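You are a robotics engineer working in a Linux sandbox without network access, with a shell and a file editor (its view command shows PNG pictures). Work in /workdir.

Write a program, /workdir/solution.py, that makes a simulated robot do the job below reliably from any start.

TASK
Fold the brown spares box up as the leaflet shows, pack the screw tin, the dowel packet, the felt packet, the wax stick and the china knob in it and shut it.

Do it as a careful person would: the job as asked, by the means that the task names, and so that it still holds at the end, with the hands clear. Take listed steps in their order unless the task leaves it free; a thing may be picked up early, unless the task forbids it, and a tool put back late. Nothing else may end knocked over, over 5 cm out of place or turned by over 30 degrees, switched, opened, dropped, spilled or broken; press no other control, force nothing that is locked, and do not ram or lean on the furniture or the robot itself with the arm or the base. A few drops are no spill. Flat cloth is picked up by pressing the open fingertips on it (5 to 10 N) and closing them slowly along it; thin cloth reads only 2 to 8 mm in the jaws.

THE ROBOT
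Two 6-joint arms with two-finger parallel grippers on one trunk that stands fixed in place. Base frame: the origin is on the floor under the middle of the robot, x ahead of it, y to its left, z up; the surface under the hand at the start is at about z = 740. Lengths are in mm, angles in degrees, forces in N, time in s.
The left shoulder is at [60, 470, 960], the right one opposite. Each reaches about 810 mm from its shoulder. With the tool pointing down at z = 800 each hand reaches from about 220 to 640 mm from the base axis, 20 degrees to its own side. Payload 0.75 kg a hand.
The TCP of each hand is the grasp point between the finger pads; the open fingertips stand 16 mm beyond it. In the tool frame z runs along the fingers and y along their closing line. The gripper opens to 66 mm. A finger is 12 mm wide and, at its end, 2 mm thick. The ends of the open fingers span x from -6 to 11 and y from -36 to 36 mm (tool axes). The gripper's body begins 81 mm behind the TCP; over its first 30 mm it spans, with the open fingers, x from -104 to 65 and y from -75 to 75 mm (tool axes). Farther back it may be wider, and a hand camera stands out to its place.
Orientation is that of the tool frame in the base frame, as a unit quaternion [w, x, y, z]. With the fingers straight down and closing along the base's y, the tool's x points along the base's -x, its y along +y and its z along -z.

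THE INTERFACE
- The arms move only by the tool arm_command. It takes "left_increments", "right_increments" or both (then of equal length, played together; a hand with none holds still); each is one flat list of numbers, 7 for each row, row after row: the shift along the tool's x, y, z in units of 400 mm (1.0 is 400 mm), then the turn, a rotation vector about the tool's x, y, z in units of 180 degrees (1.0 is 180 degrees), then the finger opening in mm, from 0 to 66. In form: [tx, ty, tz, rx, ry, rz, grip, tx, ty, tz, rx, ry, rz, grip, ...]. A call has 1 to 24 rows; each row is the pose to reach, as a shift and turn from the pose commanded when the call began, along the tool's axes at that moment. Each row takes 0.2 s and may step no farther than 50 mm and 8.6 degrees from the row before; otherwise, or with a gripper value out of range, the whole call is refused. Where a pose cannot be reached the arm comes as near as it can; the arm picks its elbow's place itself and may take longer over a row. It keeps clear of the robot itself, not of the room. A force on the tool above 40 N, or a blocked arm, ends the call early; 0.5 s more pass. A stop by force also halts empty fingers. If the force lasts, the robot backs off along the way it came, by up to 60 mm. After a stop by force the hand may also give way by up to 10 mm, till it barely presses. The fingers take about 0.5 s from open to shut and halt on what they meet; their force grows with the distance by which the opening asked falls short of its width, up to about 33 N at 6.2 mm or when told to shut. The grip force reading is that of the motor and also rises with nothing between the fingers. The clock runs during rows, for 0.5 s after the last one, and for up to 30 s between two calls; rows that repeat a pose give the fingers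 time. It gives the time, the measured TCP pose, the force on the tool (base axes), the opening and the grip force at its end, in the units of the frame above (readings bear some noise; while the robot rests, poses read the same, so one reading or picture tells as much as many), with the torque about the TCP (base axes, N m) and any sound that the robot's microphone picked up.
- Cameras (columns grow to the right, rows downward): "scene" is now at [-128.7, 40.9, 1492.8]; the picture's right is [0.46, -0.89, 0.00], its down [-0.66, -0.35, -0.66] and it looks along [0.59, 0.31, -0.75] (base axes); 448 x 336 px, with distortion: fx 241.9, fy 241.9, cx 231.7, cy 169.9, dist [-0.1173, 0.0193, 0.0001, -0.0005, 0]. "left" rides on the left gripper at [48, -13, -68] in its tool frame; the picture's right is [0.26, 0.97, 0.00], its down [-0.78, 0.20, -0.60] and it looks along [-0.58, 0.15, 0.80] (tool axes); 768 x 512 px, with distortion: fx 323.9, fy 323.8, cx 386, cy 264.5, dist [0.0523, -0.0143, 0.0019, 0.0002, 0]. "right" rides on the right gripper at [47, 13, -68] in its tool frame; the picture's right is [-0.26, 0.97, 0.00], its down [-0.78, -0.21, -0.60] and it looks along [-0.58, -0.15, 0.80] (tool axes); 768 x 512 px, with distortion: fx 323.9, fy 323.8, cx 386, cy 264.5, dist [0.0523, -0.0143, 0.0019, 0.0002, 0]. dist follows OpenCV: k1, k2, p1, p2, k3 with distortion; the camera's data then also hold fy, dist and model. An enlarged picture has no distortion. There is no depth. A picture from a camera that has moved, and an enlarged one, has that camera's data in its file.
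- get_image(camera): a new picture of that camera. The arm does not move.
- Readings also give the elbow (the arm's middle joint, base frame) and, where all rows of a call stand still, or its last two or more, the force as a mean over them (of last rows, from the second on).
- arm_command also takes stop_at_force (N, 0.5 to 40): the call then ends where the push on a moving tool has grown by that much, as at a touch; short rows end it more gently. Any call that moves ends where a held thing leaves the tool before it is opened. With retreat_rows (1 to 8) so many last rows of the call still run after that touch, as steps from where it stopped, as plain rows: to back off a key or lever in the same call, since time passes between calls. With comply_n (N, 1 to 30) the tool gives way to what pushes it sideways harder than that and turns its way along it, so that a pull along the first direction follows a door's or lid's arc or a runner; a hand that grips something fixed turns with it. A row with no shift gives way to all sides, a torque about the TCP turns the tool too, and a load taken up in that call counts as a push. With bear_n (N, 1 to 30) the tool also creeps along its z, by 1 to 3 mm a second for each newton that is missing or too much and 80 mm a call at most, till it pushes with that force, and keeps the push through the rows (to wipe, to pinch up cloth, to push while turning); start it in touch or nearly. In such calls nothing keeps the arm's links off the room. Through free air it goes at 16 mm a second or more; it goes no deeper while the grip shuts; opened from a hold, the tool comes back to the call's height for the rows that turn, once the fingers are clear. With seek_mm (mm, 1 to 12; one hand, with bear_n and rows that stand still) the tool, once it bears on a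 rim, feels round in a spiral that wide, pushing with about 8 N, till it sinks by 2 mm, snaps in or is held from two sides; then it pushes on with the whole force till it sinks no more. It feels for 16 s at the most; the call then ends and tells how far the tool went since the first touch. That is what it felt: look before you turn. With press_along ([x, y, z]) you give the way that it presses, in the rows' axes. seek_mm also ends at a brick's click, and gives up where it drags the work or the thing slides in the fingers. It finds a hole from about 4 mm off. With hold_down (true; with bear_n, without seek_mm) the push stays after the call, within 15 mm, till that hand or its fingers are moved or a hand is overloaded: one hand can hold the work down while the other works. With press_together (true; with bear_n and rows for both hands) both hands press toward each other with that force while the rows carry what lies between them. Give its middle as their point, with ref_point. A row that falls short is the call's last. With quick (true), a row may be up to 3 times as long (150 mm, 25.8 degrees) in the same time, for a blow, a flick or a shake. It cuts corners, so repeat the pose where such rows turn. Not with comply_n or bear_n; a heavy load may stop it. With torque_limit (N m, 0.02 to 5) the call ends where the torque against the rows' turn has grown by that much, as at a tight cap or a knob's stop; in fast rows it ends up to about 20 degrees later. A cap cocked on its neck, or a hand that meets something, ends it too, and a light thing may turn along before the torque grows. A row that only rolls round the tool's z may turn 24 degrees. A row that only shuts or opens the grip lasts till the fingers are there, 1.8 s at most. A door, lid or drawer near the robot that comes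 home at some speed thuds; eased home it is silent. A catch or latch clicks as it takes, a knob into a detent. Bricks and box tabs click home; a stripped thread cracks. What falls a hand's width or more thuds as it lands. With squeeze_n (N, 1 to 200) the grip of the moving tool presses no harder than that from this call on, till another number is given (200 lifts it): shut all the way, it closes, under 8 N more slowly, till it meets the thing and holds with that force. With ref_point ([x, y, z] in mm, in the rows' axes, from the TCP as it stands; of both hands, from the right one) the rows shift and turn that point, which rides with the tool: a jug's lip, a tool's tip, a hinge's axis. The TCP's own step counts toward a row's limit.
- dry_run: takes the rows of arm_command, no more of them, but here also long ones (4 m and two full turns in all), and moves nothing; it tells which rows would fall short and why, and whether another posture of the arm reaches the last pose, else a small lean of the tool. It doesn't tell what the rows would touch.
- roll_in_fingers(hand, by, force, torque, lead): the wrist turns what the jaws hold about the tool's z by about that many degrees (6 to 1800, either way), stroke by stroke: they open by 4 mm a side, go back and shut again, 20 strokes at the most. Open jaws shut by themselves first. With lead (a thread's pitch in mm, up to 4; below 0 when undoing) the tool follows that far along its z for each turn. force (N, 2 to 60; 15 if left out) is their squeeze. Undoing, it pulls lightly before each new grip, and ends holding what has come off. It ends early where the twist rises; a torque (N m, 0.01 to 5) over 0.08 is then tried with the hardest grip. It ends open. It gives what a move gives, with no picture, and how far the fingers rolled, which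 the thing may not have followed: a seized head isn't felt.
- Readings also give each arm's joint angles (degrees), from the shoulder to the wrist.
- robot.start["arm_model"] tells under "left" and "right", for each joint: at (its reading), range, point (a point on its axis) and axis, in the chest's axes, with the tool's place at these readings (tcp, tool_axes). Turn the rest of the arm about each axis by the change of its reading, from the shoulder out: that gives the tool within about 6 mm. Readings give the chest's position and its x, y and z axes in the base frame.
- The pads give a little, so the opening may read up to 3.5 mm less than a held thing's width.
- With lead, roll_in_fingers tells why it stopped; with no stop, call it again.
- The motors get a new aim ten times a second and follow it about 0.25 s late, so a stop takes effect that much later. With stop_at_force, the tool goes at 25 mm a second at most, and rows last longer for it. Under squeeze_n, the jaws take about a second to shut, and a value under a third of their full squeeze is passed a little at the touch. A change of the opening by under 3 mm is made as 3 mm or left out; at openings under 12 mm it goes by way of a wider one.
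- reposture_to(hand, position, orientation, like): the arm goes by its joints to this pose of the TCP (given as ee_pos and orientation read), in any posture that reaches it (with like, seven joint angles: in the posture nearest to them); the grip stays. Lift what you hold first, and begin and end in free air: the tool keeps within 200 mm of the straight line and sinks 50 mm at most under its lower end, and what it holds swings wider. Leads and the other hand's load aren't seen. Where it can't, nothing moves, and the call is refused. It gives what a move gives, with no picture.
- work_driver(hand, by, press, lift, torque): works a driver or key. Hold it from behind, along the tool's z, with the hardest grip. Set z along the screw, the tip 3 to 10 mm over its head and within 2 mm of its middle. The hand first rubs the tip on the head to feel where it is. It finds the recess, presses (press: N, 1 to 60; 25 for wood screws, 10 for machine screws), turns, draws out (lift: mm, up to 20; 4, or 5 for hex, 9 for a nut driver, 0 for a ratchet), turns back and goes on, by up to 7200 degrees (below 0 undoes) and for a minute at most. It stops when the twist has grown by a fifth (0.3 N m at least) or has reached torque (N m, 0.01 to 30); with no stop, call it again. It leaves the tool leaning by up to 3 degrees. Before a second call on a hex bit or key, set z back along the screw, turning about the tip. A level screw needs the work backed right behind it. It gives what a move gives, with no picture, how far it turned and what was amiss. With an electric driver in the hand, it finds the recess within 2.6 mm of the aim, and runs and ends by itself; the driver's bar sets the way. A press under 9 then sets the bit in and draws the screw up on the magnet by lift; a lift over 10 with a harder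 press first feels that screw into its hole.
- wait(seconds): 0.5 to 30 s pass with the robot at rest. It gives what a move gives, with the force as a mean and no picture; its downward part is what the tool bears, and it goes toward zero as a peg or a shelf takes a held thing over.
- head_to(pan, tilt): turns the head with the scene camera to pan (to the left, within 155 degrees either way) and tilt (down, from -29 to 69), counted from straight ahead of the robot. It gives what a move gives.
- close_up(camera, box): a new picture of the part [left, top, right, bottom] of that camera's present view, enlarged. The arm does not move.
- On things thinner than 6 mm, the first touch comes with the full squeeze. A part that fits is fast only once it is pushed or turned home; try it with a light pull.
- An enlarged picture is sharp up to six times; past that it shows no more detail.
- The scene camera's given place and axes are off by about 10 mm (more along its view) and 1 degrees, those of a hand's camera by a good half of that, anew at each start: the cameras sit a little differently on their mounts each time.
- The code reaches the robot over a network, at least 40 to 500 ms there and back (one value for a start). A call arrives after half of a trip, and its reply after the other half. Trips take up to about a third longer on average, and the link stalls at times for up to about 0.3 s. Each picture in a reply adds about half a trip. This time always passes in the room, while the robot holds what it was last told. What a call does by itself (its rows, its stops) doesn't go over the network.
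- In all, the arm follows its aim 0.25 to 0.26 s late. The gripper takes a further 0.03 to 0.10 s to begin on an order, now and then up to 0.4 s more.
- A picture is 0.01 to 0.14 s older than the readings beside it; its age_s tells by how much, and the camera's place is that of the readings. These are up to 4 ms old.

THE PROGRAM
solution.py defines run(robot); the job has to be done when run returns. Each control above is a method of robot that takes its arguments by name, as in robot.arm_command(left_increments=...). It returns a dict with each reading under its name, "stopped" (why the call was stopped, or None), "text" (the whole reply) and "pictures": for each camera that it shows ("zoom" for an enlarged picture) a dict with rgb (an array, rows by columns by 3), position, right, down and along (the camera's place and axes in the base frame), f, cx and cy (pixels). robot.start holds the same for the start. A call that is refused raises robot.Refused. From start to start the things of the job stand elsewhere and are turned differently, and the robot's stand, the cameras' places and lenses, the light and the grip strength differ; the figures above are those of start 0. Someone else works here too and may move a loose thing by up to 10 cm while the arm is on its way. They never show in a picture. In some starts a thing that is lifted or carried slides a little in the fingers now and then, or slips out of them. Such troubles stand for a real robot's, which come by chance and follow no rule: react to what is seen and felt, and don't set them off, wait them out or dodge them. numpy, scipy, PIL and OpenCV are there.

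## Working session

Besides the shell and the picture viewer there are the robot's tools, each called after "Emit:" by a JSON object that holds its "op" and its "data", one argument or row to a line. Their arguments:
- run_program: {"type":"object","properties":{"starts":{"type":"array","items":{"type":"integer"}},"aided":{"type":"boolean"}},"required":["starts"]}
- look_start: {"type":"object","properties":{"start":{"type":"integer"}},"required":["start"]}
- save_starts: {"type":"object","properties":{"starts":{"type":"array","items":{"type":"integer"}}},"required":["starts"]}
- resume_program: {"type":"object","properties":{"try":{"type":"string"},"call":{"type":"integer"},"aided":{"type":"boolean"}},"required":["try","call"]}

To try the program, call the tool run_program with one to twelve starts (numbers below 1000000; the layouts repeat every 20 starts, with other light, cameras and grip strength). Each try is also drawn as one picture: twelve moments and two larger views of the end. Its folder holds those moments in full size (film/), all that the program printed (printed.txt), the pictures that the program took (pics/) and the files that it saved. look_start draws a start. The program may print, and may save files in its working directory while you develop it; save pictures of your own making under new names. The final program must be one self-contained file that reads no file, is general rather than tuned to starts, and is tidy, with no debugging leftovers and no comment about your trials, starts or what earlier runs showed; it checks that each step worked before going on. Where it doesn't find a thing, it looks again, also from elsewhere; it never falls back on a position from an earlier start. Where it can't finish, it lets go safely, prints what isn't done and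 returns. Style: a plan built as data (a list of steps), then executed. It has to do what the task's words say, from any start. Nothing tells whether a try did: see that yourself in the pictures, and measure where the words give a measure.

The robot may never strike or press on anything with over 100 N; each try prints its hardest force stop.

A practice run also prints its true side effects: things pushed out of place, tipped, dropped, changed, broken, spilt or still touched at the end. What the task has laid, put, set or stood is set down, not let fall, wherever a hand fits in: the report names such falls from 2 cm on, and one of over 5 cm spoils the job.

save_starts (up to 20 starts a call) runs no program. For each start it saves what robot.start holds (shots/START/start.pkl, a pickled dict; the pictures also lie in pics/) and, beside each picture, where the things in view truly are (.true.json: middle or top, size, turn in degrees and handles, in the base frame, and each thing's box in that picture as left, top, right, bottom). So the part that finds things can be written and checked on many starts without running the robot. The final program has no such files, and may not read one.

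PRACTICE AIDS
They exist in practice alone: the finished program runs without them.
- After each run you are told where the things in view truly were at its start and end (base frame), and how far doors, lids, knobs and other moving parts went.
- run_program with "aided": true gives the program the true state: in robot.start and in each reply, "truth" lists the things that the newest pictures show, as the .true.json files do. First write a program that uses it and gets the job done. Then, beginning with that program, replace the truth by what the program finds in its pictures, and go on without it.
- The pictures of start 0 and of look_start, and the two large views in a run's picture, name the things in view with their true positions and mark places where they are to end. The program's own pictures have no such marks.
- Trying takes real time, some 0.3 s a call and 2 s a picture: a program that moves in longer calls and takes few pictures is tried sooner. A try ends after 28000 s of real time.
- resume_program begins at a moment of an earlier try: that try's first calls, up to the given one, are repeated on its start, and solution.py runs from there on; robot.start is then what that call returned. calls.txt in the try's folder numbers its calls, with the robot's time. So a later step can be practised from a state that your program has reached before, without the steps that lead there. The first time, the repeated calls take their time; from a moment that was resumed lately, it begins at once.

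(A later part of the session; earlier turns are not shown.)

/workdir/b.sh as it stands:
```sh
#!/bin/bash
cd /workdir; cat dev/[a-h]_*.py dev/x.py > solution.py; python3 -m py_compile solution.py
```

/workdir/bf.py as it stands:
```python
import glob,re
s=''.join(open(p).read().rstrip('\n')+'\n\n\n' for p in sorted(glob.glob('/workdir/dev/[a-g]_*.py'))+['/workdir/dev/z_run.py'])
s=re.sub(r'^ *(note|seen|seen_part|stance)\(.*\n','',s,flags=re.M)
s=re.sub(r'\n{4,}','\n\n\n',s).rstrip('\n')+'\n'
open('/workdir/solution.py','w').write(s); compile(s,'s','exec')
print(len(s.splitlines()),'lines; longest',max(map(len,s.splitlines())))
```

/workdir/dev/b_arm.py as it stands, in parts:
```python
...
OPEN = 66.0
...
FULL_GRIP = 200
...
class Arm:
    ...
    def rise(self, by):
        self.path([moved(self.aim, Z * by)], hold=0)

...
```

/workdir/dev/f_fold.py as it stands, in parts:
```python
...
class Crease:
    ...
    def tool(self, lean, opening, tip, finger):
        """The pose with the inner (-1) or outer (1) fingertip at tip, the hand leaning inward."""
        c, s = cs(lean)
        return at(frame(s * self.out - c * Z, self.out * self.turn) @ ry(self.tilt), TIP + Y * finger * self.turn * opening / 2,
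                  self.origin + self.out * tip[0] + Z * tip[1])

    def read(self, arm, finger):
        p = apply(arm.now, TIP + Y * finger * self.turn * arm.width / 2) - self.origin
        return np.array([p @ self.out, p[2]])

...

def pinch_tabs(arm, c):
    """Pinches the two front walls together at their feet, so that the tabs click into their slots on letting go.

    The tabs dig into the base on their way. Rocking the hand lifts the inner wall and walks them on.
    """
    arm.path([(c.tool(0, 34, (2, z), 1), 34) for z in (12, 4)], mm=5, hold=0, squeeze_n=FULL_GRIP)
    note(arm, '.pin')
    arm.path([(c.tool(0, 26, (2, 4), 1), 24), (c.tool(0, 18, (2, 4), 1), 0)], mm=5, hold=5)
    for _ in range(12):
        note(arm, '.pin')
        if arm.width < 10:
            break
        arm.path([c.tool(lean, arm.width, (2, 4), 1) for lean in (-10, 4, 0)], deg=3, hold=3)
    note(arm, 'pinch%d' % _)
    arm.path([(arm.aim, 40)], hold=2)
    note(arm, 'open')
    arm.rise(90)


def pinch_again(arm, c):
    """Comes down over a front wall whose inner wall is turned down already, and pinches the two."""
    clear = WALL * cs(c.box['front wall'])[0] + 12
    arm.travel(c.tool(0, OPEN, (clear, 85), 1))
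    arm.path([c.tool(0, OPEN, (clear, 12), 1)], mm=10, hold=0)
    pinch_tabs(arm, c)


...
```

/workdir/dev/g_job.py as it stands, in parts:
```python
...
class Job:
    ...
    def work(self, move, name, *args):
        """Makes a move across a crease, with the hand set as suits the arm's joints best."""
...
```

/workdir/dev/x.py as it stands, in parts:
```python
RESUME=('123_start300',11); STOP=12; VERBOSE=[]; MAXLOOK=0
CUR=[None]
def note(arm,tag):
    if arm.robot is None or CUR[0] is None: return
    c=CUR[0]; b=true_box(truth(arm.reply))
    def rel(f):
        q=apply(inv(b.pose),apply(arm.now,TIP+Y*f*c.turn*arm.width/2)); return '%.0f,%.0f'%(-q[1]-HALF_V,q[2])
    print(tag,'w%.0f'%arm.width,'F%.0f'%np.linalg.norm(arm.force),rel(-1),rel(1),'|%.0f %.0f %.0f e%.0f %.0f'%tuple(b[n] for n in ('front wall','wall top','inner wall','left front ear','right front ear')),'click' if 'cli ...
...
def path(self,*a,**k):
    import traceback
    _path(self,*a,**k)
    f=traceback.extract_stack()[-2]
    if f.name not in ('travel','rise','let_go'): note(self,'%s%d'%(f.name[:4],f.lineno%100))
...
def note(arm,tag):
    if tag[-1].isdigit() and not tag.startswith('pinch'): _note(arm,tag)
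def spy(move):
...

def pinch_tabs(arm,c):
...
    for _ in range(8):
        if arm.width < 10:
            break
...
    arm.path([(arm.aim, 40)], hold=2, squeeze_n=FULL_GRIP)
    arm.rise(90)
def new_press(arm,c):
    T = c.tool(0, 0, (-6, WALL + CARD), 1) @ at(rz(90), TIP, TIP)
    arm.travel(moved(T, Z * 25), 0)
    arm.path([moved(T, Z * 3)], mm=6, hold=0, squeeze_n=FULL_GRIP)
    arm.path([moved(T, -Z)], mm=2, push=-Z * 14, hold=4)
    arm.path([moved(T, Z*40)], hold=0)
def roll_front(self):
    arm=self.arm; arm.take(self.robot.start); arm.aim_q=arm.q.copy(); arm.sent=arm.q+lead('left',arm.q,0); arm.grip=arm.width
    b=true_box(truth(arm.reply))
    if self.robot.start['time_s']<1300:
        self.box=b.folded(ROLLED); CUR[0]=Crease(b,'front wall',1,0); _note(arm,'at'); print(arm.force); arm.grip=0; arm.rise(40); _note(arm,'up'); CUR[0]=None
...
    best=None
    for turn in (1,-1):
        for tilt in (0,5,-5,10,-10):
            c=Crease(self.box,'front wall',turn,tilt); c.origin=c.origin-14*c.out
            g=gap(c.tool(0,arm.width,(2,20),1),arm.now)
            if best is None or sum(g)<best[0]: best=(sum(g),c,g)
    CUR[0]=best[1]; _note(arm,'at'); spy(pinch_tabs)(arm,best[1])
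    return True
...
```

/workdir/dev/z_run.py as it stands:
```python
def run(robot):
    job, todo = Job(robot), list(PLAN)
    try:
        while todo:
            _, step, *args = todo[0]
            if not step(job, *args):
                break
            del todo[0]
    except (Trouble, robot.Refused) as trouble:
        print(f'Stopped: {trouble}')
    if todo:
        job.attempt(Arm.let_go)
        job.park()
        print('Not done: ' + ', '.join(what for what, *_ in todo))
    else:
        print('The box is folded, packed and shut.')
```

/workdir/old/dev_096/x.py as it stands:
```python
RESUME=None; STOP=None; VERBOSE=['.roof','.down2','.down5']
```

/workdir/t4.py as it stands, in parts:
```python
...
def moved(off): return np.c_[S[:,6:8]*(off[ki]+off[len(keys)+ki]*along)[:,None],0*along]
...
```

Emit:
{"op": "resume_program", "data": {
  "try": "122_start300",
  "call": 810,
  "aided": true
}}

```text
start 300: the program ran to its end; ended at 1209 s after 7 calls; force stops 1, the hardest at 40 N; side effects: none; picture: runs/127_start300/film.png
truly, at the start (base frame, mm): brown spares box middle [469.0, 388.0, 741.0], turned 36.0 degrees; screw tin middle [464.0, 103.0, 753.0], turned -92.0 degrees; brown spares box inside top [468.0, 389.0, 743.0], turned 36.0 degrees; dowel packet middle [371.0, 82.0, 753.0], turned -86.0 degrees; felt packet middle [458.0, 19.0, 752.0], turned -100.0 degrees; wax stick middle [366.0, -34.0, 752.0], turned -97.0 degrees; china knob middle [457.0, -59.0, 756.0], turned -92.0 degrees; flat grey tray middle [414.0, 22.0, 745.0], turned -92.0 degrees; brown spares box left side middle [369.0, 315.0, 741.0], turned to 0.0 degrees (shut 90.0, open 0.0); brown spares box left back ear middle [305.0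, 402.0, 741.0], turned to 0.0 degrees (shut 90.0, open 0.0); brown spares box left front ear middle [432.0, 228.0, 741.0], turned to -0.0 degrees (shut 90.0, open 0.0); brown spares box left lid wing middle [250.0, 496.0, 741.0], turned to 0.0 degrees (shut 90.0, open 0.0); brown spares box back wall middle [404.0, 476.0, 741.0], turned to -0.0 degrees (shut 90.0, open 0.0); brown spares box front wall middle [533.0, 300.0, 741.0], turned to -0.0 degrees (shut 90.0, open 0.0)
truly, at the end (base frame, mm): brown spares box middle [442.0, 439.0, 741.0], turned -1.0 degrees; screw tin middle [464.0, 103.0, 753.0], turned -92.0 degrees; brown spares box inside top [442.0, 441.0, 743.0], turned -1.0 degrees; dowel packet middle [371.0, 82.0, 753.0], turned -86.0 degrees; felt packet middle [458.0, 19.0, 752.0], turned -100.0 degrees; wax stick middle [366.0, -34.0, 752.0], turned -97.0 degrees; china knob middle [457.0, -59.0, 756.0], turned -92.0 degrees; brown spares box wall top middle [441.0, 361.0, 798.0], turned to 69.9 degrees (shut 90.0, open 0.0); brown spares box inner wall middle [441.0, 364.0, 772.0], turned to 108.5 degrees (shut 90.0, open 0.0); brown spares box front wall middle [441.0, 357.0, 769.0], turned to 89.8 degrees (shut 90.0, open 0.0); brown spares box right front ear middle [508.0, 360.0, 769.0], turned to 89.6 degrees (shut 90.0, open 0.0); brown spares box left front ear middle [374.0, 361.0, 769.0], turned to 89.6 degrees (shut 90.0, open 0.0); brown spares box right side middle [538.0, 438.0, 769.0], turned to 90.2 degrees (shut 90.0, open 0.0); brown spares box left side middle [345.0, 440.0, 769.0], turned to 90.2 degrees (shut 90.0, open 0.0); brown spares box right back ear middle [510.0, 521.0, 769.0], turned to 80.7 degrees (shut 90.0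, open 0.0); brown spares box left back ear middle [375.0, 523.0, 769.0], turned to 80.6 degrees (shut 90.0, open 0.0)
truly, parts that move: brown spares box left side turns from 90 (shut) to 0 (open) degrees: 0 at the start, 0 to 152.3 on the way, 90.2 at the end; brown spares box left back ear turns from 90 (shut) to 0 (open) degrees: 0 at the start, -49.1 to 143.3 on the way, 80.6 at the end; brown spares box left front ear turns from 90 (shut) to 0 (open) degrees: -0 at the start, -49.2 to 151.2 on the way, 89.6 at the end; brown spares box left lid wing turns from 90 (shut) to 0 (open) degrees: 0 at the start, 0 to 0.2 on the way, 0.2 at the end; brown spares box back wall turns from 90 (shut) to 0 (open) degrees: -0 at the start, -1.2 to 0.1 on the way, -0.1 at the end; brown spares box front wall turns from 90 (shut) to 0 (open) degrees: -0 at the start, -0.3 to 114.4 on the way, 89.8 at the end; brown spares box lid turns from 90 (shut) to 0 (open) degrees: -0 at the start, -0 to 1 on the way, 0.1 at the end; brown spares box right back ear turns from 90 (shut) to 0 (open) degrees: 0 at the start, -29.9 to 143 on the way, 80.7 at the end

11@959 at w0 F16 -8,57 -8,57 |90 70 109 e90 90 
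[-0.7 -0.3 16.2]
up w0 F1 -8,78 -8,78 |90 70 109 e90 90 
new_69 w0 F2 -6,62 -6,62 |90 70 109 e90 90 
new_70 w0 F22 -7,59 -7,59 |90 70 108 e90 90 
new_71 w0 F2 -6,96 -6,96 |90 70 108 e90 90 

12@966
```

```bash
cd /workdir; python3 - <<'E'
s=open('dev/x.py').read()
a=s.index('def pinch_tabs'); b=s.index('def new_press')
s=s[:a]+'''def pinch_tabs(arm,c):
    arm.path([(c.tool(0, 26, (2, 13), 1), 26)], mm=5, hold=0, squeeze_n=FULL_GRIP)
    arm.path([(c.tool(0, 18, (2, 13), 1), 0)], mm=5, hold=5)
    for _ in range(8):
        if arm.width < 10:
            break
        arm.path([c.tool(lean, arm.width, (2, 13), 1) for lean in (-10, 4, 0)], deg=3, hold=3)
    arm.path([c.tool(0, arm.width, (2, 13), 1)], squeeze_n=6, hold=3)
    arm.path([c.tool(0, arm.width, (2, 6), 1)], mm=2, push=-Z * 10, hold=3)
    arm.path([(arm.aim, 40)], hold=2, squeeze_n=FULL_GRIP)
    arm.rise(90)
'''+s[b:]
s=s.replace("self.work(spy(new_press),'front wall'); return True","self.work(spy(pinch_again),'front wall'); return True")
open('dev/x.py','w').write(s)
E
./b.sh
```

```text
(no output)
```

Emit:
{"op": "resume_program", "data": {
  "try": "122_start300",
  "call": 810,
  "aided": true
}}

```text
start 300: the program ran to its end; ended at 1214 s after 11 calls; force stops 0; side effects: none; picture: runs/128_start300/film.png
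truly, at the start (base frame, mm): brown spares box middle [469.0, 388.0, 741.0], turned 36.0 degrees; screw tin middle [464.0, 103.0, 753.0], turned -92.0 degrees; brown spares box inside top [468.0, 389.0, 743.0], turned 36.0 degrees; dowel packet middle [371.0, 82.0, 753.0], turned -86.0 degrees; felt packet middle [458.0, 19.0, 752.0], turned -100.0 degrees; wax stick middle [366.0, -34.0, 752.0], turned -97.0 degrees; china knob middle [457.0, -59.0, 756.0], turned -92.0 degrees; flat grey tray middle [414.0, 22.0, 745.0], turned -92.0 degrees; brown spares box left side middle [369.0, 315.0, 741.0], turned to 0.0 degrees (shut 90.0, open 0.0); brown spares box left back ear middle [305.0, 402.0, 741.0], turned to 0.0 degrees (shut 90.0, open 0.0); brown spares box left front ear middle [432.0, 228.0, 741.0], turned to -0.0 degrees (shut 90.0, open 0.0); brown spares box left lid wing middle [250.0, 496.0, 741.0], turned to 0.0 degrees (shut 90.0, open 0.0); brown spares box back wall middle [404.0, 476.0, 741.0], turned to -0.0 degrees (shut 90.0, open 0.0); brown spares box front wall middle [533.0, 300.0, 741.0], turned to -0.0 degrees (shut 90.0, open 0.0)
truly, at the end (base frame, mm): brown spares box middle [442.0, 437.0, 742.0], turned 0.0 degrees; screw tin middle [464.0, 103.0, 753.0], turned -92.0 degrees; brown spares box inside top [442.0, 438.0, 743.0], turned 0.0 degrees; dowel packet middle [371.0, 82.0, 753.0], turned -86.0 degrees; felt packet middle [458.0, 19.0, 752.0], turned -100.0 degrees; wax stick middle [366.0, -34.0, 752.0], turned -97.0 degrees; china knob middle [457.0, -59.0, 756.0], turned -92.0 degrees; brown spares box wall top middle [442.0, 358.0, 797.0], turned to 83.5 degrees (shut 90.0, open 0.0); brown spares box inner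 wall middle [442.0, 362.0, 770.0], turned to 95.7 degrees (shut 90.0, open 0.0); brown spares box front wall middle [442.0, 355.0, 769.0], turned to 89.5 degrees (shut 90.0, open 0.0); brown spares box left side middle [346.0, 437.0, 769.0], turned to 90.2 degrees (shut 90.0, open 0.0); brown spares box right side middle [539.0, 436.0, 769.0], turned to 90.2 degrees (shut 90.0, open 0.0); brown spares box left back ear middle [375.0, 520.0, 769.0], turned to 80.5 degrees (shut 90.0, open 0.0); brown spares box right back ear middle [510.0, 520.0, 769.0], turned to 80.6 degrees (shut 90.0, open 0.0); brown spares box back wall middle [443.0, 546.0, 742.0], turned to -0.0 degrees (shut 90.0, open 0.0); brown spares box lid middle [443.0, 650.0, 741.0], turned to 0.0 degrees (shut 90.0, open 0.0)
truly, parts that move: brown spares box left side turns from 90 (shut) to 0 (open) degrees: 0 at the start, 0 to 90.3 on the way, 90.2 at the end; brown spares box left back ear turns from 90 (shut) to 0 (open) degrees: 0 at the start, 0 to 80.6 on the way, 80.5 at the end; brown spares box left front ear turns from 90 (shut) to 0 (open) degrees: -0 at the start, -0 to -0 on the way, -0 at the end; brown spares box left lid wing turns from 90 (shut) to 0 (open) degrees: 0 at the start, 0 to 0.2 on the way, 0.2 at the end; brown spares box back wall turns from 90 (shut) to 0 (open) degrees: -0 at the start, -0.1 to -0 on the way, -0 at the end; brown spares box front wall turns from 90 (shut) to 0 (open) degrees: -0 at the start, -0 to 90 on the way, 89.5 at the end; brown spares box wall top turns from 90 (shut) to 0 (open) degrees: 69.6 at the start, 69.6 to 83.5 on the way, 83.5 at the end; brown spares box inner wall turns from 90 (shut) to 0 (open) degrees: 108.9 at the start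, 95.7 to 109 on the way, 95.7 at the end

11@959 at w0 F16 -8,57 -8,57 |90 70 109 e84 87 
[-0.7 -0.3 16.2]
up w0 F1 -9,78 -9,78 |90 70 109 e84 87 
pinc13 w66 F2 -55,13 11,13 |90 70 109 e84 87 
pinc58 w26 F3 -19,14 8,14 |90 70 109 e84 87 
pinc59 w8 F3 -7,14 1,14 |90 71 109 e84 87 
pinc64 w9 F3 -8,14 1,14 |90 79 101 e84 87 
pinc65 w9 F12 -8,8 1,8 |90 83 98 e84 87 click
pinc66 w40 F3 -23,7 17,7 |90 84 96 e84 87 

12@970
```

```bash
cd /workdir; cp dev/f_fold.py old/f_fold_122.py; python3 - <<'E'
s=open('dev/f_fold.py').read()
a=s.index('def pinch_tabs'); b=s.index('def pinch_again')
s=s[:a]+'''def pinch_tabs(arm, c):
    """Pinches the two front walls together just above their feet, and draws the tabs down into their slots.

    The tabs dig into the base on their way. Rocking the hand lifts the inner wall and walks them on.
    """
    spot = np.array([2, 13])
    arm.path([(c.tool(0, 26, spot, 1), 26)], mm=5, hold=0, squeeze_n=FULL_GRIP)
    note(arm, '.pin')
    arm.path([(c.tool(0, 18, spot, 1), 0)], mm=5, hold=5)
    for _ in range(12):
        note(arm, '.pin')
        if arm.width < 10:
            break
        arm.path([c.tool(lean, arm.width, spot, 1) for lean in (-10, 4, 0)], deg=3, hold=3)
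    note(arm, 'pinch%d' % _)
    arm.path([c.tool(0, arm.width, spot, 1)], hold=3, squeeze_n=6)
    arm.path([c.tool(0, arm.width, spot - [0, 7], 1)], mm=2, hold=3, push=-Z * 10)
    note(arm, 'drawn')
    arm.path([(arm.aim, 40)], hold=2, squeeze_n=FULL_GRIP)
    note(arm, 'open')
    arm.rise(90)


'''+s[b:]
s=s.replace("arm.path([c.tool(0, OPEN, (clear, 12), 1)], mm=10, hold=0)","arm.path([c.tool(0, OPEN, (clear, 13), 1)], mm=10, hold=0)")
open('dev/f_fold.py','w').write(s)
s=open('dev/x.py').read()
a=s.index('def pinch_tabs'); b=s.index('def roll_front')
s=s[:a]+s[b:]
open('dev/x.py','w').write(s)
open('old/x_123.py','w').write(s)
E
./b.sh
```

```text
(no output)
```

Emit:
{"op": "resume_program", "data": {
  "try": "123_start300",
  "call": 970,
  "aided": true
}}

```text
start 300: the program ran to its end; ended at 1401 s after 7 calls; force stops 0; side effects: none; picture: runs/129_start300/film.png
truly, at the start (base frame, mm): brown spares box middle [469.0, 388.0, 741.0], turned 36.0 degrees; screw tin middle [464.0, 103.0, 753.0], turned -92.0 degrees; brown spares box inside top [468.0, 389.0, 743.0], turned 36.0 degrees; dowel packet middle [371.0, 82.0, 753.0], turned -86.0 degrees; felt packet middle [458.0, 19.0, 752.0], turned -100.0 degrees; wax stick middle [366.0, -34.0, 752.0], turned -97.0 degrees; china knob middle [457.0, -59.0, 756.0], turned -92.0 degrees; flat grey tray middle [414.0, 22.0, 745.0], turned -92.0 degrees; brown spares box left side middle [369.0, 315.0, 741.0], turned to 0.0 degrees (shut 90.0, open 0.0); brown spares box left back ear middle [305.0, 402.0, 741.0], turned to 0.0 degrees (shut 90.0, open 0.0); brown spares box left front ear middle [432.0, 228.0, 741.0], turned to -0.0 degrees (shut 90.0, open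 0.0); brown spares box left lid wing middle [250.0, 496.0, 741.0], turned to 0.0 degrees (shut 90.0, open 0.0); brown spares box back wall middle [404.0, 476.0, 741.0], turned to -0.0 degrees (shut 90.0, open 0.0); brown spares box front wall middle [533.0, 300.0, 741.0], turned to -0.0 degrees (shut 90.0, open 0.0)
truly, at the end (base frame, mm): brown spares box middle [440.0, 449.0, 741.0], turned -2.0 degrees; screw tin middle [464.0, 103.0, 753.0], turned -92.0 degrees; brown spares box inside top [440.0, 451.0, 743.0], turned -2.0 degrees; dowel packet middle [371.0, 82.0, 753.0], turned -86.0 degrees; felt packet middle [458.0, 19.0, 752.0], turned -100.0 degrees; wax stick middle [366.0, -34.0, 752.0], turned -97.0 degrees; china knob middle [457.0, -59.0, 756.0], turned -92.0 degrees; brown spares box wall top middle [438.0, 371.0, 797.0], turned to 84.0 degrees (shut 90.0, open 0.0); brown spares box inner wall middle [438.0, 375.0, 770.0], turned to 95.2 degrees (shut 90.0, open 0.0); brown spares box front wall middle [438.0, 368.0, 769.0], turned to 89.5 degrees (shut 90.0, open 0.0); brown spares box left side middle [343.0, 452.0, 769.0], turned to 88.8 degrees (shut 90.0, open 0.0); brown spares box right side middle [537.0, 447.0, 769.0], turned to 89.9 degrees (shut 90.0, open 0.0); brown spares box left back ear middle [374.0, 534.0, 770.0], turned to 80.9 degrees (shut 90.0, open 0.0); brown spares box right back ear middle [510.0, 530.0, 769.0], turned to 81.9 degrees (shut 90.0, open 0.0); brown spares box back wall middle [443.0, 559.0, 742.0], turned to 0.2 degrees (shut 90.0, open 0.0); brown spares box lid middle [446.0, 663.0, 742.0], turned to -0.3 degrees (shut 90.0, open 0.0)
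truly, parts that move: brown spares box left side turns from 90 (shut) to 0 (open) degrees: 0 at the start, 0 to 90 on the way, 88.8 at the end; brown spares box left back ear turns from 90 (shut) to 0 (open) degrees: 0 at the start, 0 to 80.9 on the way, 80.9 at the end; brown spares box left front ear turns from 90 (shut) to 0 (open) degrees: -0 at the start, -0 to -0 on the way, -0 at the end; brown spares box left lid wing turns from 90 (shut) to 0 (open) degrees: 0 at the start, 0 to 0 on the way, 0 at the end; brown spares box back wall turns from 90 (shut) to 0 (open) degrees: -0 at the start, -0.9 to 0.2 on the way, 0.2 at the end; brown spares box front wall turns from 90 (shut) to 0 (open) degrees: -0 at the start, -0 to 89.9 on the way, 89.5 at the end; brown spares box inner wall turns from 90 (shut) to 0 (open) degrees: 56.6 at the start, 56.6 to 107.9 on the way, 95.2 at the end; brown spares box wall top turns from 90 (shut) to 0 (open) degrees: 97.5 at the start, 72.3 to 97.7 on the way, 84 at the end

11@959 at w26 F5 -24,21 2,21 |89 98 57 e84 87 
pinc96 w26 F8 -25,10 2,10 |89 98 62 e84 87 
pinc98 w24 F7 -23,9 1,9 |89 95 66 e84 87 
pinc3 w8 F9 -8,9 1,9 |90 72 108 e84 87 
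pinc5 w8 F7 -8,9 1,9 |90 74 107 e84 87 
pinc6 w8 F25 -8,7 1,7 |90 83 98 e84 87 click
pinc8 w40 F11 -21,2 19,1 |90 84 95 e84 87 

12@966
```

```bash
cd /workdir; python3 - <<'E'
s=open('dev/x.py').read()
s=s[:s.index('def roll_front')].replace("'123_start300'","'115_start227'")
s+='''pinch_tabs=spy(pinch_tabs)
'''
open('dev/x.py','w').write(s)
E
./b.sh
```

```text
(no output)
```

Emit:
{"op": "resume_program", "data": {
  "try": "115_start227",
  "call": 950,
  "aided": true
}}

```text
start 227: the program ran to its end; ended at 1424 s after 45 calls; force stops 1, the hardest at 40 N; side effects: none; picture: runs/130_start227/film.png
truly, at the start (base frame, mm): brown spares box middle [423.0, 401.0, 741.0], turned 30.0 degrees; screw tin middle [457.0, 99.0, 753.0], turned -93.0 degrees; brown spares box inside top [423.0, 403.0, 743.0], turned 30.0 degrees; dowel packet middle [363.0, 80.0, 753.0], turned -87.0 degrees; felt packet middle [450.0, 15.0, 752.0], turned -101.0 degrees; wax stick middle [357.0, -36.0, 752.0], turned -98.0 degrees; china knob middle [447.0, -63.0, 756.0], turned -93.0 degrees; brown spares box front wall middle [478.0, 306.0, 741.0], turned to -0.0 degrees (shut 90.0, open 0.0); brown spares box wall top middle [493.0, 280.0, 741.0], turned to -0.0 degrees (shut 90.0, open 0.0); brown spares box left side middle [316.0, 339.0, 741.0], turned to 0.0 degrees (shut 90.0, open 0.0); brown spares box left front ear middle [370.0, 246.0, 741.0], turned to -0.0 degrees (shut 90.0, open 0.0); brown spares box inner wall middle [508.0, 253.0, 741.0], turned to -0.0 degrees (shut 90.0, open 0.0); brown spares box right side middle [531.0, 463.0, 741.0], turned to -0.0 degrees (shut 90.0, open 0.0); brown spares box back wall middle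 [369.0, 496.0, 741.0], turned to -0.0 degrees (shut 90.0, open 0.0); brown spares box right front ear middle [585.0, 370.0, 741.0], turned to -0.0 degrees (shut 90.0, open 0.0); brown spares box left back ear middle [262.0, 432.0, 741.0], turned to 0.0 degrees (shut 90.0, open 0.0)
truly, at the end (base frame, mm): brown spares box middle [428.0, 445.0, 742.0], turned -2.0 degrees; screw tin middle [457.0, 99.0, 753.0], turned -93.0 degrees; brown spares box inside top [428.0, 446.0, 743.0], turned -2.0 degrees; dowel packet middle [363.0, 80.0, 753.0], turned -87.0 degrees; felt packet middle [450.0, 15.0, 752.0], turned -101.0 degrees; wax stick middle [357.0, -36.0, 752.0], turned -98.0 degrees; china knob middle [447.0, -63.0, 756.0], turned -93.0 degrees; brown spares box wall top middle [425.0, 366.0, 796.0], turned to 94.8 degrees (shut 90.0, open 0.0); brown spares box front wall middle [424.0, 363.0, 769.0], turned to 89.5 degrees (shut 90.0, open 0.0); brown spares box inner wall middle [425.0, 370.0, 769.0], turned to 84.4 degrees (shut 90.0, open 0.0); brown spares box left side middle [331.0, 448.0, 769.0], turned to 90.5 degrees (shut 90.0, open 0.0); brown spares box right side middle [524.0, 441.0, 769.0], turned to 90.3 degrees (shut 90.0, open 0.0); brown spares box left back ear middle [363.0, 531.0, 769.0], turned to 78.1 degrees (shut 90.0, open 0.0); brown spares box right back ear middle [498.0, 525.0, 769.0], turned to 80.5 degrees (shut 90.0, open 0.0); brown spares box back wall middle [432.0, 554.0, 741.0], turned to 0.0 degrees (shut 90.0, open 0.0); brown spares box lid middle [436.0, 658.0, 741.0], turned to 0.0 degrees (shut 90.0, open 0.0)
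truly, parts that move: brown spares box front wall turns from 90 (shut) to 0 (open) degrees: -0 at the start, -0.1 to 116.8 on the way, 89.5 at the end; brown spares box wall top turns from 90 (shut) to 0 (open) degrees: -0 at the start, -0 to 150.2 on the way, 94.8 at the end; brown spares box left side turns from 90 (shut) to 0 (open) degrees: 0 at the start, 0 to 151.1 on the way, 90.5 at the end; brown spares box left front ear turns from 90 (shut) to 0 (open) degrees: -0 at the start, -44.7 to 153.3 on the way, 89.6 at the end; brown spares box inner wall turns from 90 (shut) to 0 (open) degrees: -0 at the start, -1.8 to 108.6 on the way, 84.4 at the end; brown spares box right side turns from 90 (shut) to 0 (open) degrees: -0 at the start, -0 to 149 on the way, 90.3 at the end; brown spares box back wall turns from 90 (shut) to 0 (open) degrees: -0 at the start, -1.2 to 0.1 on the way, 0 at the end; brown spares box right front ear turns from 90 (shut) to 0 (open) degrees: -0 at the start, -29.3 to 154.1 on the way, 89.6 at the end

11@950 ~turn_do1180 ~turn_do1187 pinc96 w26 F6 -23,15 2,15 |89 98 60 e90 90 
pinc98 w23 F5 -21,15 2,15 |89 96 64 e90 90 
pinc3 w22 F15 -20,17 2,17 |89 96 65 e90 90 
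pinc3 w22 F14 -20,17 2,17 |89 95 66 e90 90 
pinc3 w22 F14 -20,18 2,18 |89 94 68 e90 90 
pinc3 w21 F10 -20,17 2,17 |89 93 69 e90 90 
pinc3 w20 F13 -19,17 1,17 |89 89 74 e90 90 
pinc3 w20 F10 -18,17 2,17 |89 86 79 e90 90 
pinc3 w19 F10 -17,17 2,17 |89 84 82 e90 90 
pinc3 w17 F11 -15,16 2,16 |89 79 90 e90 90 
pinc3 w14 F8 -12,15 2,15 |89 72 101 e90 90 
pinc3 w8 F6 -7,13 2,13 |90 72 109 e90 90 
pinc5 w9 F5 -7,12 2,12 |90 80 100 e90 90 click
pinc6 w9 F10 -8,4 2,4 |90 84 97 e90 90 
pinc8 w40 F3 -18,3 22,3 |90 84 95 e90 90 
>fw=90 wt=90 iw=90 B-2+18-0| 
12@995
```

```bash
cd /workdir; python3 - <<'E'
s=open('dev/f_fold.py').read()
a=s.index('def pinch_tabs'); b=s.index('def pinch_again')
s=s[:a]+'''def pinch_walls(arm, c, height):
    """Pinches the two front walls together.

    The tabs dig into the base on their way. Rocking the hand lifts the inner wall and walks them on.
    """
    spot, opening = (2, height), min(25, arm.width + 6)
    arm.path([(c.tool(0, opening, (2, c.read(arm, 1)[1]), 1), opening)], mm=5, hold=2, squeeze_n=FULL_GRIP)
    arm.path([c.tool(0, opening, spot, 1)], mm=5, hold=0)
    arm.path([(c.tool(0, opening - 7, spot, 1), 0)], mm=5, hold=5)
    for _ in range(12):
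        if arm.width < 10:
            break
        arm.path([c.tool(lean, arm.width, spot, 1) for lean in (-10, 4, 0)], deg=3, hold=3)
    note(arm, 'pinch%d' % _)


def pinch_tabs(arm, c):
    """Brings the tabs over their slots by a pinch at the foot, and draws them down with a light pinch from higher up."""
    pinch_walls(arm, c, 5)
    pinch_walls(arm, c, 13)
    arm.path([arm.aim], hold=3, squeeze_n=6)
    arm.path([moved(arm.aim, -7 * Z)], mm=2, hold=3, push=-Z * 8)
    note(arm, 'drawn')
    arm.path([(arm.aim, 40)], hold=2, squeeze_n=FULL_GRIP)
    note(arm, 'open')
    arm.rise(90)


'''+s[b:]
open('dev/f_fold.py','w').write(s)
s=open('old/x_123.py').read()
s=s.replace("RESUME=('123_start300',11)","RESUME=('115_start227',11)")
open('old/x_227.py','w').write(open('dev/x.py').read())
E
./b.sh
```

```text
(no output)
```

Emit:
{"op": "resume_program", "data": {
  "try": "115_start227",
  "call": 950,
  "aided": true
}}

```text
start 227: the program ran to its end; ended at 1414 s after 45 calls; force stops 0; side effects: none; picture: runs/131_start227/film.png
truly, at the start (base frame, mm): brown spares box middle [423.0, 401.0, 741.0], turned 30.0 degrees; screw tin middle [457.0, 99.0, 753.0], turned -93.0 degrees; brown spares box inside top [423.0, 403.0, 743.0], turned 30.0 degrees; dowel packet middle [363.0, 80.0, 753.0], turned -87.0 degrees; felt packet middle [450.0, 15.0, 752.0], turned -101.0 degrees; wax stick middle [357.0, -36.0, 752.0], turned -98.0 degrees; china knob middle [447.0, -63.0, 756.0], turned -93.0 degrees; brown spares box front wall middle [478.0, 306.0, 741.0], turned to -0.0 degrees (shut 90.0, open 0.0); brown spares box wall top middle [493.0, 280.0, 741.0], turned to -0.0 degrees (shut 90.0, open 0.0); brown spares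 box left side middle [316.0, 339.0, 741.0], turned to 0.0 degrees (shut 90.0, open 0.0); brown spares box left front ear middle [370.0, 246.0, 741.0], turned to -0.0 degrees (shut 90.0, open 0.0); brown spares box inner wall middle [508.0, 253.0, 741.0], turned to -0.0 degrees (shut 90.0, open 0.0); brown spares box right side middle [531.0, 463.0, 741.0], turned to -0.0 degrees (shut 90.0, open 0.0); brown spares box back wall middle [369.0, 496.0, 741.0], turned to -0.0 degrees (shut 90.0, open 0.0); brown spares box right front ear middle [585.0, 370.0, 741.0], turned to -0.0 degrees (shut 90.0, open 0.0); brown spares box left back ear middle [262.0, 432.0, 741.0], turned to 0.0 degrees (shut 90.0, open 0.0)
truly, at the end (base frame, mm): brown spares box middle [432.0, 438.0, 742.0], turned -2.0 degrees; screw tin middle [457.0, 99.0, 753.0], turned -93.0 degrees; brown spares box inside top [432.0, 440.0, 743.0], turned -2.0 degrees; dowel packet middle [363.0, 80.0, 753.0], turned -87.0 degrees; felt packet middle [450.0, 15.0, 752.0], turned -101.0 degrees; wax stick middle [357.0, -36.0, 752.0], turned -98.0 degrees; china knob middle [447.0, -63.0, 756.0], turned -93.0 degrees; brown spares box wall top middle [430.0, 360.0, 796.0], turned to 92.4 degrees (shut 90.0, open 0.0); brown spares box inner wall middle [430.0, 364.0, 769.0], turned to 86.8 degrees (shut 90.0, open 0.0); brown spares box front wall middle [430.0, 357.0, 769.0], turned to 89.5 degrees (shut 90.0, open 0.0); brown spares box left side middle [336.0, 442.0, 769.0], turned to 89.7 degrees (shut 90.0, open 0.0); brown spares box right side middle [529.0, 435.0, 769.0], turned to 89.5 degrees (shut 90.0, open 0.0); brown spares box left back ear middle [367.0, 525.0, 769.0], turned to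 78.0 degrees (shut 90.0, open 0.0); brown spares box right back ear middle [503.0, 519.0, 769.0], turned to 80.5 degrees (shut 90.0, open 0.0); brown spares box back wall middle [436.0, 548.0, 742.0], turned to -0.0 degrees (shut 90.0, open 0.0); brown spares box lid middle [439.0, 652.0, 741.0], turned to 0.0 degrees (shut 90.0, open 0.0)
truly, parts that move: brown spares box front wall turns from 90 (shut) to 0 (open) degrees: -0 at the start, -0 to 89.9 on the way, 89.5 at the end; brown spares box wall top turns from 90 (shut) to 0 (open) degrees: -0 at the start, -0 to 97.9 on the way, 92.4 at the end; brown spares box left side turns from 90 (shut) to 0 (open) degrees: 0 at the start, 0 to 91.5 on the way, 89.7 at the end; brown spares box left front ear turns from 90 (shut) to 0 (open) degrees: -0 at the start, -0 to 100.8 on the way, 89.6 at the end; brown spares box inner wall turns from 90 (shut) to 0 (open) degrees: -0 at the start, -1.3 to 108.9 on the way, 86.8 at the end; brown spares box right side turns from 90 (shut) to 0 (open) degrees: -0 at the start, -0 to 91.6 on the way, 89.5 at the end; brown spares box back wall turns from 90 (shut) to 0 (open) degrees: -0 at the start, -0.9 to -0 on the way, -0 at the end; brown spares box right front ear turns from 90 (shut) to 0 (open) degrees: -0 at the start, -0 to 89.6 on the way, 89.6 at the end

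11@950 ~turn_do1180 ~turn_do1187 pinc96 w25 F3 -23,18 2,18 |89 98 59 e90 90 
~pinch_w1197 pinc97 w26 F11 -24,11 2,11 |89 98 62 e90 90 
pinc98 w25 F12 -23,10 2,10 |89 96 64 e90 90 
pinc2 w24 F12 -23,11 2,11 |89 95 66 e90 90 
pinc2 w24 F12 -22,12 2,12 |89 93 68 e90 90 
pinc2 w22 F9 -20,11 2,11 |89 87 77 e90 90 
pinc2 w12 F12 -11,10 1,10 |90 70 105 e90 90 
pinc2 w8 F7 -7,9 1,9 |90 71 109 e90 90 
pinc96 w14 F3 -11,7 4,7 |90 84 95 e90 90 click
pinc97 w14 F2 -11,11 4,11 |90 84 95 e90 90 
pinc98 w8 F2 -7,13 1,13 |90 86 95 e90 90 
pinc10 w9 F3 -7,13 2,13 |90 86 95 e90 90 
pinc11 w9 F10 -8,8 2,8 |90 86 94 e90 90 
pinc13 w40 F3 -23,5 17,5 |90 86 93 e90 90 
>fw=90 wt=90 iw=90 B+2+12+0| 
12@995
```

```bash
cd /workdir; cp old/x_123.py dev/x.py; ./b.sh
```

```text
(no output)
```

Emit:
{"op": "resume_program", "data": {
  "try": "123_start300",
  "call": 970,
  "aided": true
}}

```text
start 300: the program ran to its end; ended at 1407 s after 11 calls; force stops 0; side effects: none; picture: runs/132_start300/film.png
truly, at the start (base frame, mm): brown spares box middle [469.0, 388.0, 741.0], turned 36.0 degrees; screw tin middle [464.0, 103.0, 753.0], turned -92.0 degrees; brown spares box inside top [468.0, 389.0, 743.0], turned 36.0 degrees; dowel packet middle [371.0, 82.0, 753.0], turned -86.0 degrees; felt packet middle [458.0, 19.0, 752.0], turned -100.0 degrees; wax stick middle [366.0, -34.0, 752.0], turned -97.0 degrees; china knob middle [457.0, -59.0, 756.0], turned -92.0 degrees; flat grey tray middle [414.0, 22.0, 745.0], turned -92.0 degrees; brown spares box left side middle [369.0, 315.0, 741.0], turned to 0.0 degrees (shut 90.0, open 0.0); brown spares box left back ear middle [305.0, 402.0, 741.0], turned to 0.0 degrees (shut 90.0, open 0.0); brown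 spares box left front ear middle [432.0, 228.0, 741.0], turned to -0.0 degrees (shut 90.0, open 0.0); brown spares box left lid wing middle [250.0, 496.0, 741.0], turned to 0.0 degrees (shut 90.0, open 0.0); brown spares box back wall middle [404.0, 476.0, 741.0], turned to -0.0 degrees (shut 90.0, open 0.0); brown spares box front wall middle [533.0, 300.0, 741.0], turned to -0.0 degrees (shut 90.0, open 0.0)
truly, at the end (base frame, mm): brown spares box middle [441.0, 457.0, 741.0], turned -1.0 degrees; screw tin middle [464.0, 103.0, 753.0], turned -92.0 degrees; brown spares box inside top [441.0, 458.0, 743.0], turned -1.0 degrees; dowel packet middle [371.0, 82.0, 753.0], turned -86.0 degrees; felt packet middle [458.0, 19.0, 752.0], turned -100.0 degrees; wax stick middle [366.0, -34.0, 752.0], turned -97.0 degrees; china knob middle [457.0, -59.0, 756.0], turned -92.0 degrees; brown spares box wall top middle [439.0, 378.0, 797.0], turned to 86.9 degrees (shut 90.0, open 0.0); brown spares box front wall middle [439.0, 375.0, 769.0], turned to 89.5 degrees (shut 90.0, open 0.0); brown spares box inner wall middle [439.0, 382.0, 770.0], turned to 92.3 degrees (shut 90.0, open 0.0); brown spares box left side middle [344.0, 459.0, 769.0], turned to 89.0 degrees (shut 90.0, open 0.0); brown spares box right side middle [538.0, 454.0, 769.0], turned to 90.0 degrees (shut 90.0, open 0.0); brown spares box left back ear middle [375.0, 541.0, 770.0], turned to 80.8 degrees (shut 90.0, open 0.0); brown spares box right back ear middle [511.0, 537.0, 769.0], turned to 81.9 degrees (shut 90.0, open 0.0); brown spares box back wall middle [444.0, 566.0, 741.0], turned to -0.0 degrees (shut 90.0, open 0.0); brown spares box lid middle [446.0, 670.0, 741.0], turned to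 -0.0 degrees (shut 90.0, open 0.0)
truly, parts that move: brown spares box left side turns from 90 (shut) to 0 (open) degrees: 0 at the start, 0 to 90 on the way, 89 at the end; brown spares box left back ear turns from 90 (shut) to 0 (open) degrees: 0 at the start, 0 to 80.9 on the way, 80.8 at the end; brown spares box left front ear turns from 90 (shut) to 0 (open) degrees: -0 at the start, -0 to -0 on the way, -0 at the end; brown spares box left lid wing turns from 90 (shut) to 0 (open) degrees: 0 at the start, 0 to 0 on the way, 0 at the end; brown spares box back wall turns from 90 (shut) to 0 (open) degrees: -0 at the start, -0 to 0.1 on the way, -0 at the end; brown spares box front wall turns from 90 (shut) to 0 (open) degrees: -0 at the start, -0 to 89.9 on the way, 89.5 at the end; brown spares box inner wall turns from 90 (shut) to 0 (open) degrees: 56.6 at the start, 56.6 to 103.8 on the way, 92.3 at the end; brown spares box wall top turns from 90 (shut) to 0 (open) degrees: 97.5 at the start, 76.5 to 97.7 on the way, 86.9 at the end

11@959 at w26 F5 -24,21 2,21 |89 98 57 e84 87 
pinc96 w24 F5 -22,17 2,17 |89 98 62 e84 87 
pinc97 w26 F23 -25,7 1,7 |89 97 63 e84 87 
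pinc98 w20 F22 -19,7 1,7 |89 82 84 e84 87 
pinc2 w8 F15 -8,5 1,5 |90 76 104 e84 87 
pinc96 w14 F7 -12,2 3,2 |90 85 94 e84 87 click
pinc97 w14 F2 -10,6 4,6 |90 85 94 e84 87 
pinc98 w8 F3 -7,7 1,6 |90 86 94 e84 87 
pinc10 w9 F2 -8,7 1,7 |90 86 94 e84 87 
pinc11 w9 F14 -8,1 1,1 |90 87 94 e84 87 
pinc13 w40 F7 -11,2 29,2 |90 87 92 e84 87 

12@970
```

Emit:
{"op": "resume_program", "data": {
  "try": "122_start300",
  "call": 810,
  "aided": true
}}

```text
start 300: the program ran to its end; ended at 1220 s after 15 calls; force stops 0; side effects: none; picture: runs/133_start300/film.png
truly, at the start (base frame, mm): brown spares box middle [469.0, 388.0, 741.0], turned 36.0 degrees; screw tin middle [464.0, 103.0, 753.0], turned -92.0 degrees; brown spares box inside top [468.0, 389.0, 743.0], turned 36.0 degrees; dowel packet middle [371.0, 82.0, 753.0], turned -86.0 degrees; felt packet middle [458.0, 19.0, 752.0], turned -100.0 degrees; wax stick middle [366.0, -34.0, 752.0], turned -97.0 degrees; china knob middle [457.0, -59.0, 756.0], turned -92.0 degrees; flat grey tray middle [414.0, 22.0, 745.0], turned -92.0 degrees; brown spares box left side middle [369.0, 315.0, 741.0], turned to 0.0 degrees (shut 90.0, open 0.0); brown spares box left back ear middle [305.0, 402.0, 741.0], turned to 0.0 degrees (shut 90.0, open 0.0); brown spares box left front ear middle [432.0, 228.0, 741.0], turned to -0.0 degrees (shut 90.0, open 0.0); brown spares box left lid wing middle [250.0, 496.0, 741.0], turned to 0.0 degrees (shut 90.0, open 0.0); brown spares box back wall middle [404.0, 476.0, 741.0], turned to -0.0 degrees (shut 90.0, open 0.0); brown spares box front wall middle [533.0, 300.0, 741.0], turned to -0.0 degrees (shut 90.0, open 0.0)
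truly, at the end (base frame, mm): brown spares box middle [441.0, 435.0, 742.0], turned 0.0 degrees; screw tin middle [464.0, 103.0, 753.0], turned -92.0 degrees; brown spares box inside top [441.0, 436.0, 743.0], turned 0.0 degrees; dowel packet middle [371.0, 82.0, 753.0], turned -86.0 degrees; felt packet middle [458.0, 19.0, 752.0], turned -100.0 degrees; wax stick middle [366.0, -34.0, 752.0], turned -97.0 degrees; china knob middle [457.0, -59.0, 756.0], turned -92.0 degrees; brown spares box wall top middle [441.0, 356.0, 797.0], turned to 82.2 degrees (shut 90.0, open 0.0); brown spares box inner wall middle [441.0, 360.0, 770.0], turned to 97.0 degrees (shut 90.0, open 0.0); brown spares box front wall middle [441.0, 353.0, 769.0], turned to 89.6 degrees (shut 90.0, open 0.0); brown spares box left side middle [344.0, 435.0, 769.0], turned to 90.2 degrees (shut 90.0, open 0.0); brown spares box right side middle [537.0, 435.0, 769.0], turned to 90.2 degrees (shut 90.0, open 0.0); brown spares box left back ear middle [373.0, 518.0, 769.0], turned to 80.4 degrees (shut 90.0, open 0.0); brown spares box right back ear middle [508.0, 518.0, 769.0], turned to 80.6 degrees (shut 90.0, open 0.0); brown spares box back wall middle [441.0, 544.0, 742.0], turned to -0.1 degrees (shut 90.0, open 0.0); brown spares box lid middle [441.0, 648.0, 741.0], turned to 0.1 degrees (shut 90.0, open 0.0)
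truly, parts that move: brown spares box left side turns from 90 (shut) to 0 (open) degrees: 0 at the start, 0 to 90.3 on the way, 90.2 at the end; brown spares box left back ear turns from 90 (shut) to 0 (open) degrees: 0 at the start, 0 to 80.6 on the way, 80.4 at the end; brown spares box left front ear turns from 90 (shut) to 0 (open) degrees: -0 at the start, -0 to -0 on the way, -0 at the end; brown spares box left lid wing turns from 90 (shut) to 0 (open) degrees: 0 at the start, 0 to 0.2 on the way, 0.2 at the end; brown spares box back wall turns from 90 (shut) to 0 (open) degrees: -0 at the start, -0.5 to -0 on the way, -0.1 at the end; brown spares box front wall turns from 90 (shut) to 0 (open) degrees: -0 at the start, -0 to 90 on the way, 89.6 at the end; brown spares box wall top turns from 90 (shut) to 0 (open) degrees: 69.6 at the start, 69.6 to 82.2 on the way, 82.2 at the end; brown spares box inner wall turns from 90 (shut) to 0 (open) degrees: 108.9 at the start, 97 to 109.3 on the way, 97 at the end

11@959 at w0 F16 -8,57 -8,57 |90 70 109 e84 87 
[-0.7 -0.3 16.2]
up w0 F1 -9,78 -9,78 |90 70 109 e84 87 
pinc22 w66 F2 -55,14 11,14 |90 70 109 e84 87 
pinc96 w25 F3 -18,15 7,15 |90 70 109 e84 87 
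pinc97 w25 F2 -17,7 9,7 |90 70 109 e84 87 
pinc98 w8 F3 -7,7 1,7 |90 71 109 e84 87 
pinc96 w14 F1 -9,8 5,8 |90 70 109 e84 87 
pinc97 w14 F2 -9,12 5,12 |90 70 109 e84 87 
pinc98 w8 F2 -7,12 1,12 |90 71 109 e84 87 
pinc10 w9 F3 -8,13 1,13 |90 78 102 e84 87 
pinc11 w9 F10 -8,7 1,7 |90 82 99 e84 87 click
pinc13 w40 F2 -23,4 17,4 |90 82 97 e84 87 

12@974
```

```bash
cd /workdir; echo "RESUME=None; STOP=None; VERBOSE=[]; MAXLOOK=0" > dev/x.py; python3 bf.py; cp solution.py old/final_d.py; diff old/final_c.py solution.py
```

```text
1811 lines; longest 130
1177,1178c1177,1178
< def pinch_tabs(arm, c):
<     """Pinches the two front walls together at their feet, so that the tabs click into their slots on letting go.
---
> def pinch_walls(arm, c, height):
>     """Pinches the two front walls together.
1182,1183c1182,1185
<     arm.path([(c.tool(0, 34, (2, z), 1), 34) for z in (12, 4)], mm=5, hold=0, squeeze_n=FULL_GRIP)
<     arm.path([(c.tool(0, 26, (2, 4), 1), 24), (c.tool(0, 18, (2, 4), 1), 0)], mm=5, hold=5)
---
>     spot, opening = (2, height), min(25, arm.width + 6)
>     arm.path([(c.tool(0, opening, (2, c.read(arm, 1)[1]), 1), opening)], mm=5, hold=2, squeeze_n=FULL_GRIP)
>     arm.path([c.tool(0, opening, spot, 1)], mm=5, hold=0)
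>     arm.path([(c.tool(0, opening - 7, spot, 1), 0)], mm=5, hold=5)
1187,1188c1189,1198
<         arm.path([c.tool(lean, arm.width, (2, 4), 1) for lean in (-10, 4, 0)], deg=3, hold=3)
<     arm.path([(arm.aim, 40)], hold=2)
---
>         arm.path([c.tool(lean, arm.width, spot, 1) for lean in (-10, 4, 0)], deg=3, hold=3)
> 
> 
> def pinch_tabs(arm, c):
>     """Brings the tabs over their slots by a pinch at the foot, and draws them down with a light pinch from higher up."""
>     pinch_walls(arm, c, 5)
>     pinch_walls(arm, c, 13)
>     arm.path([arm.aim], hold=3, squeeze_n=6)
>     arm.path([moved(arm.aim, -7 * Z)], mm=2, hold=3, push=-Z * 8)
>     arm.path([(arm.aim, 40)], hold=2, squeeze_n=FULL_GRIP)
1196c1206
<     arm.path([c.tool(0, OPEN, (clear, 12), 1)], mm=10, hold=0)
---
>     arm.path([c.tool(0, OPEN, (clear, 13), 1)], mm=10, hold=0)
```

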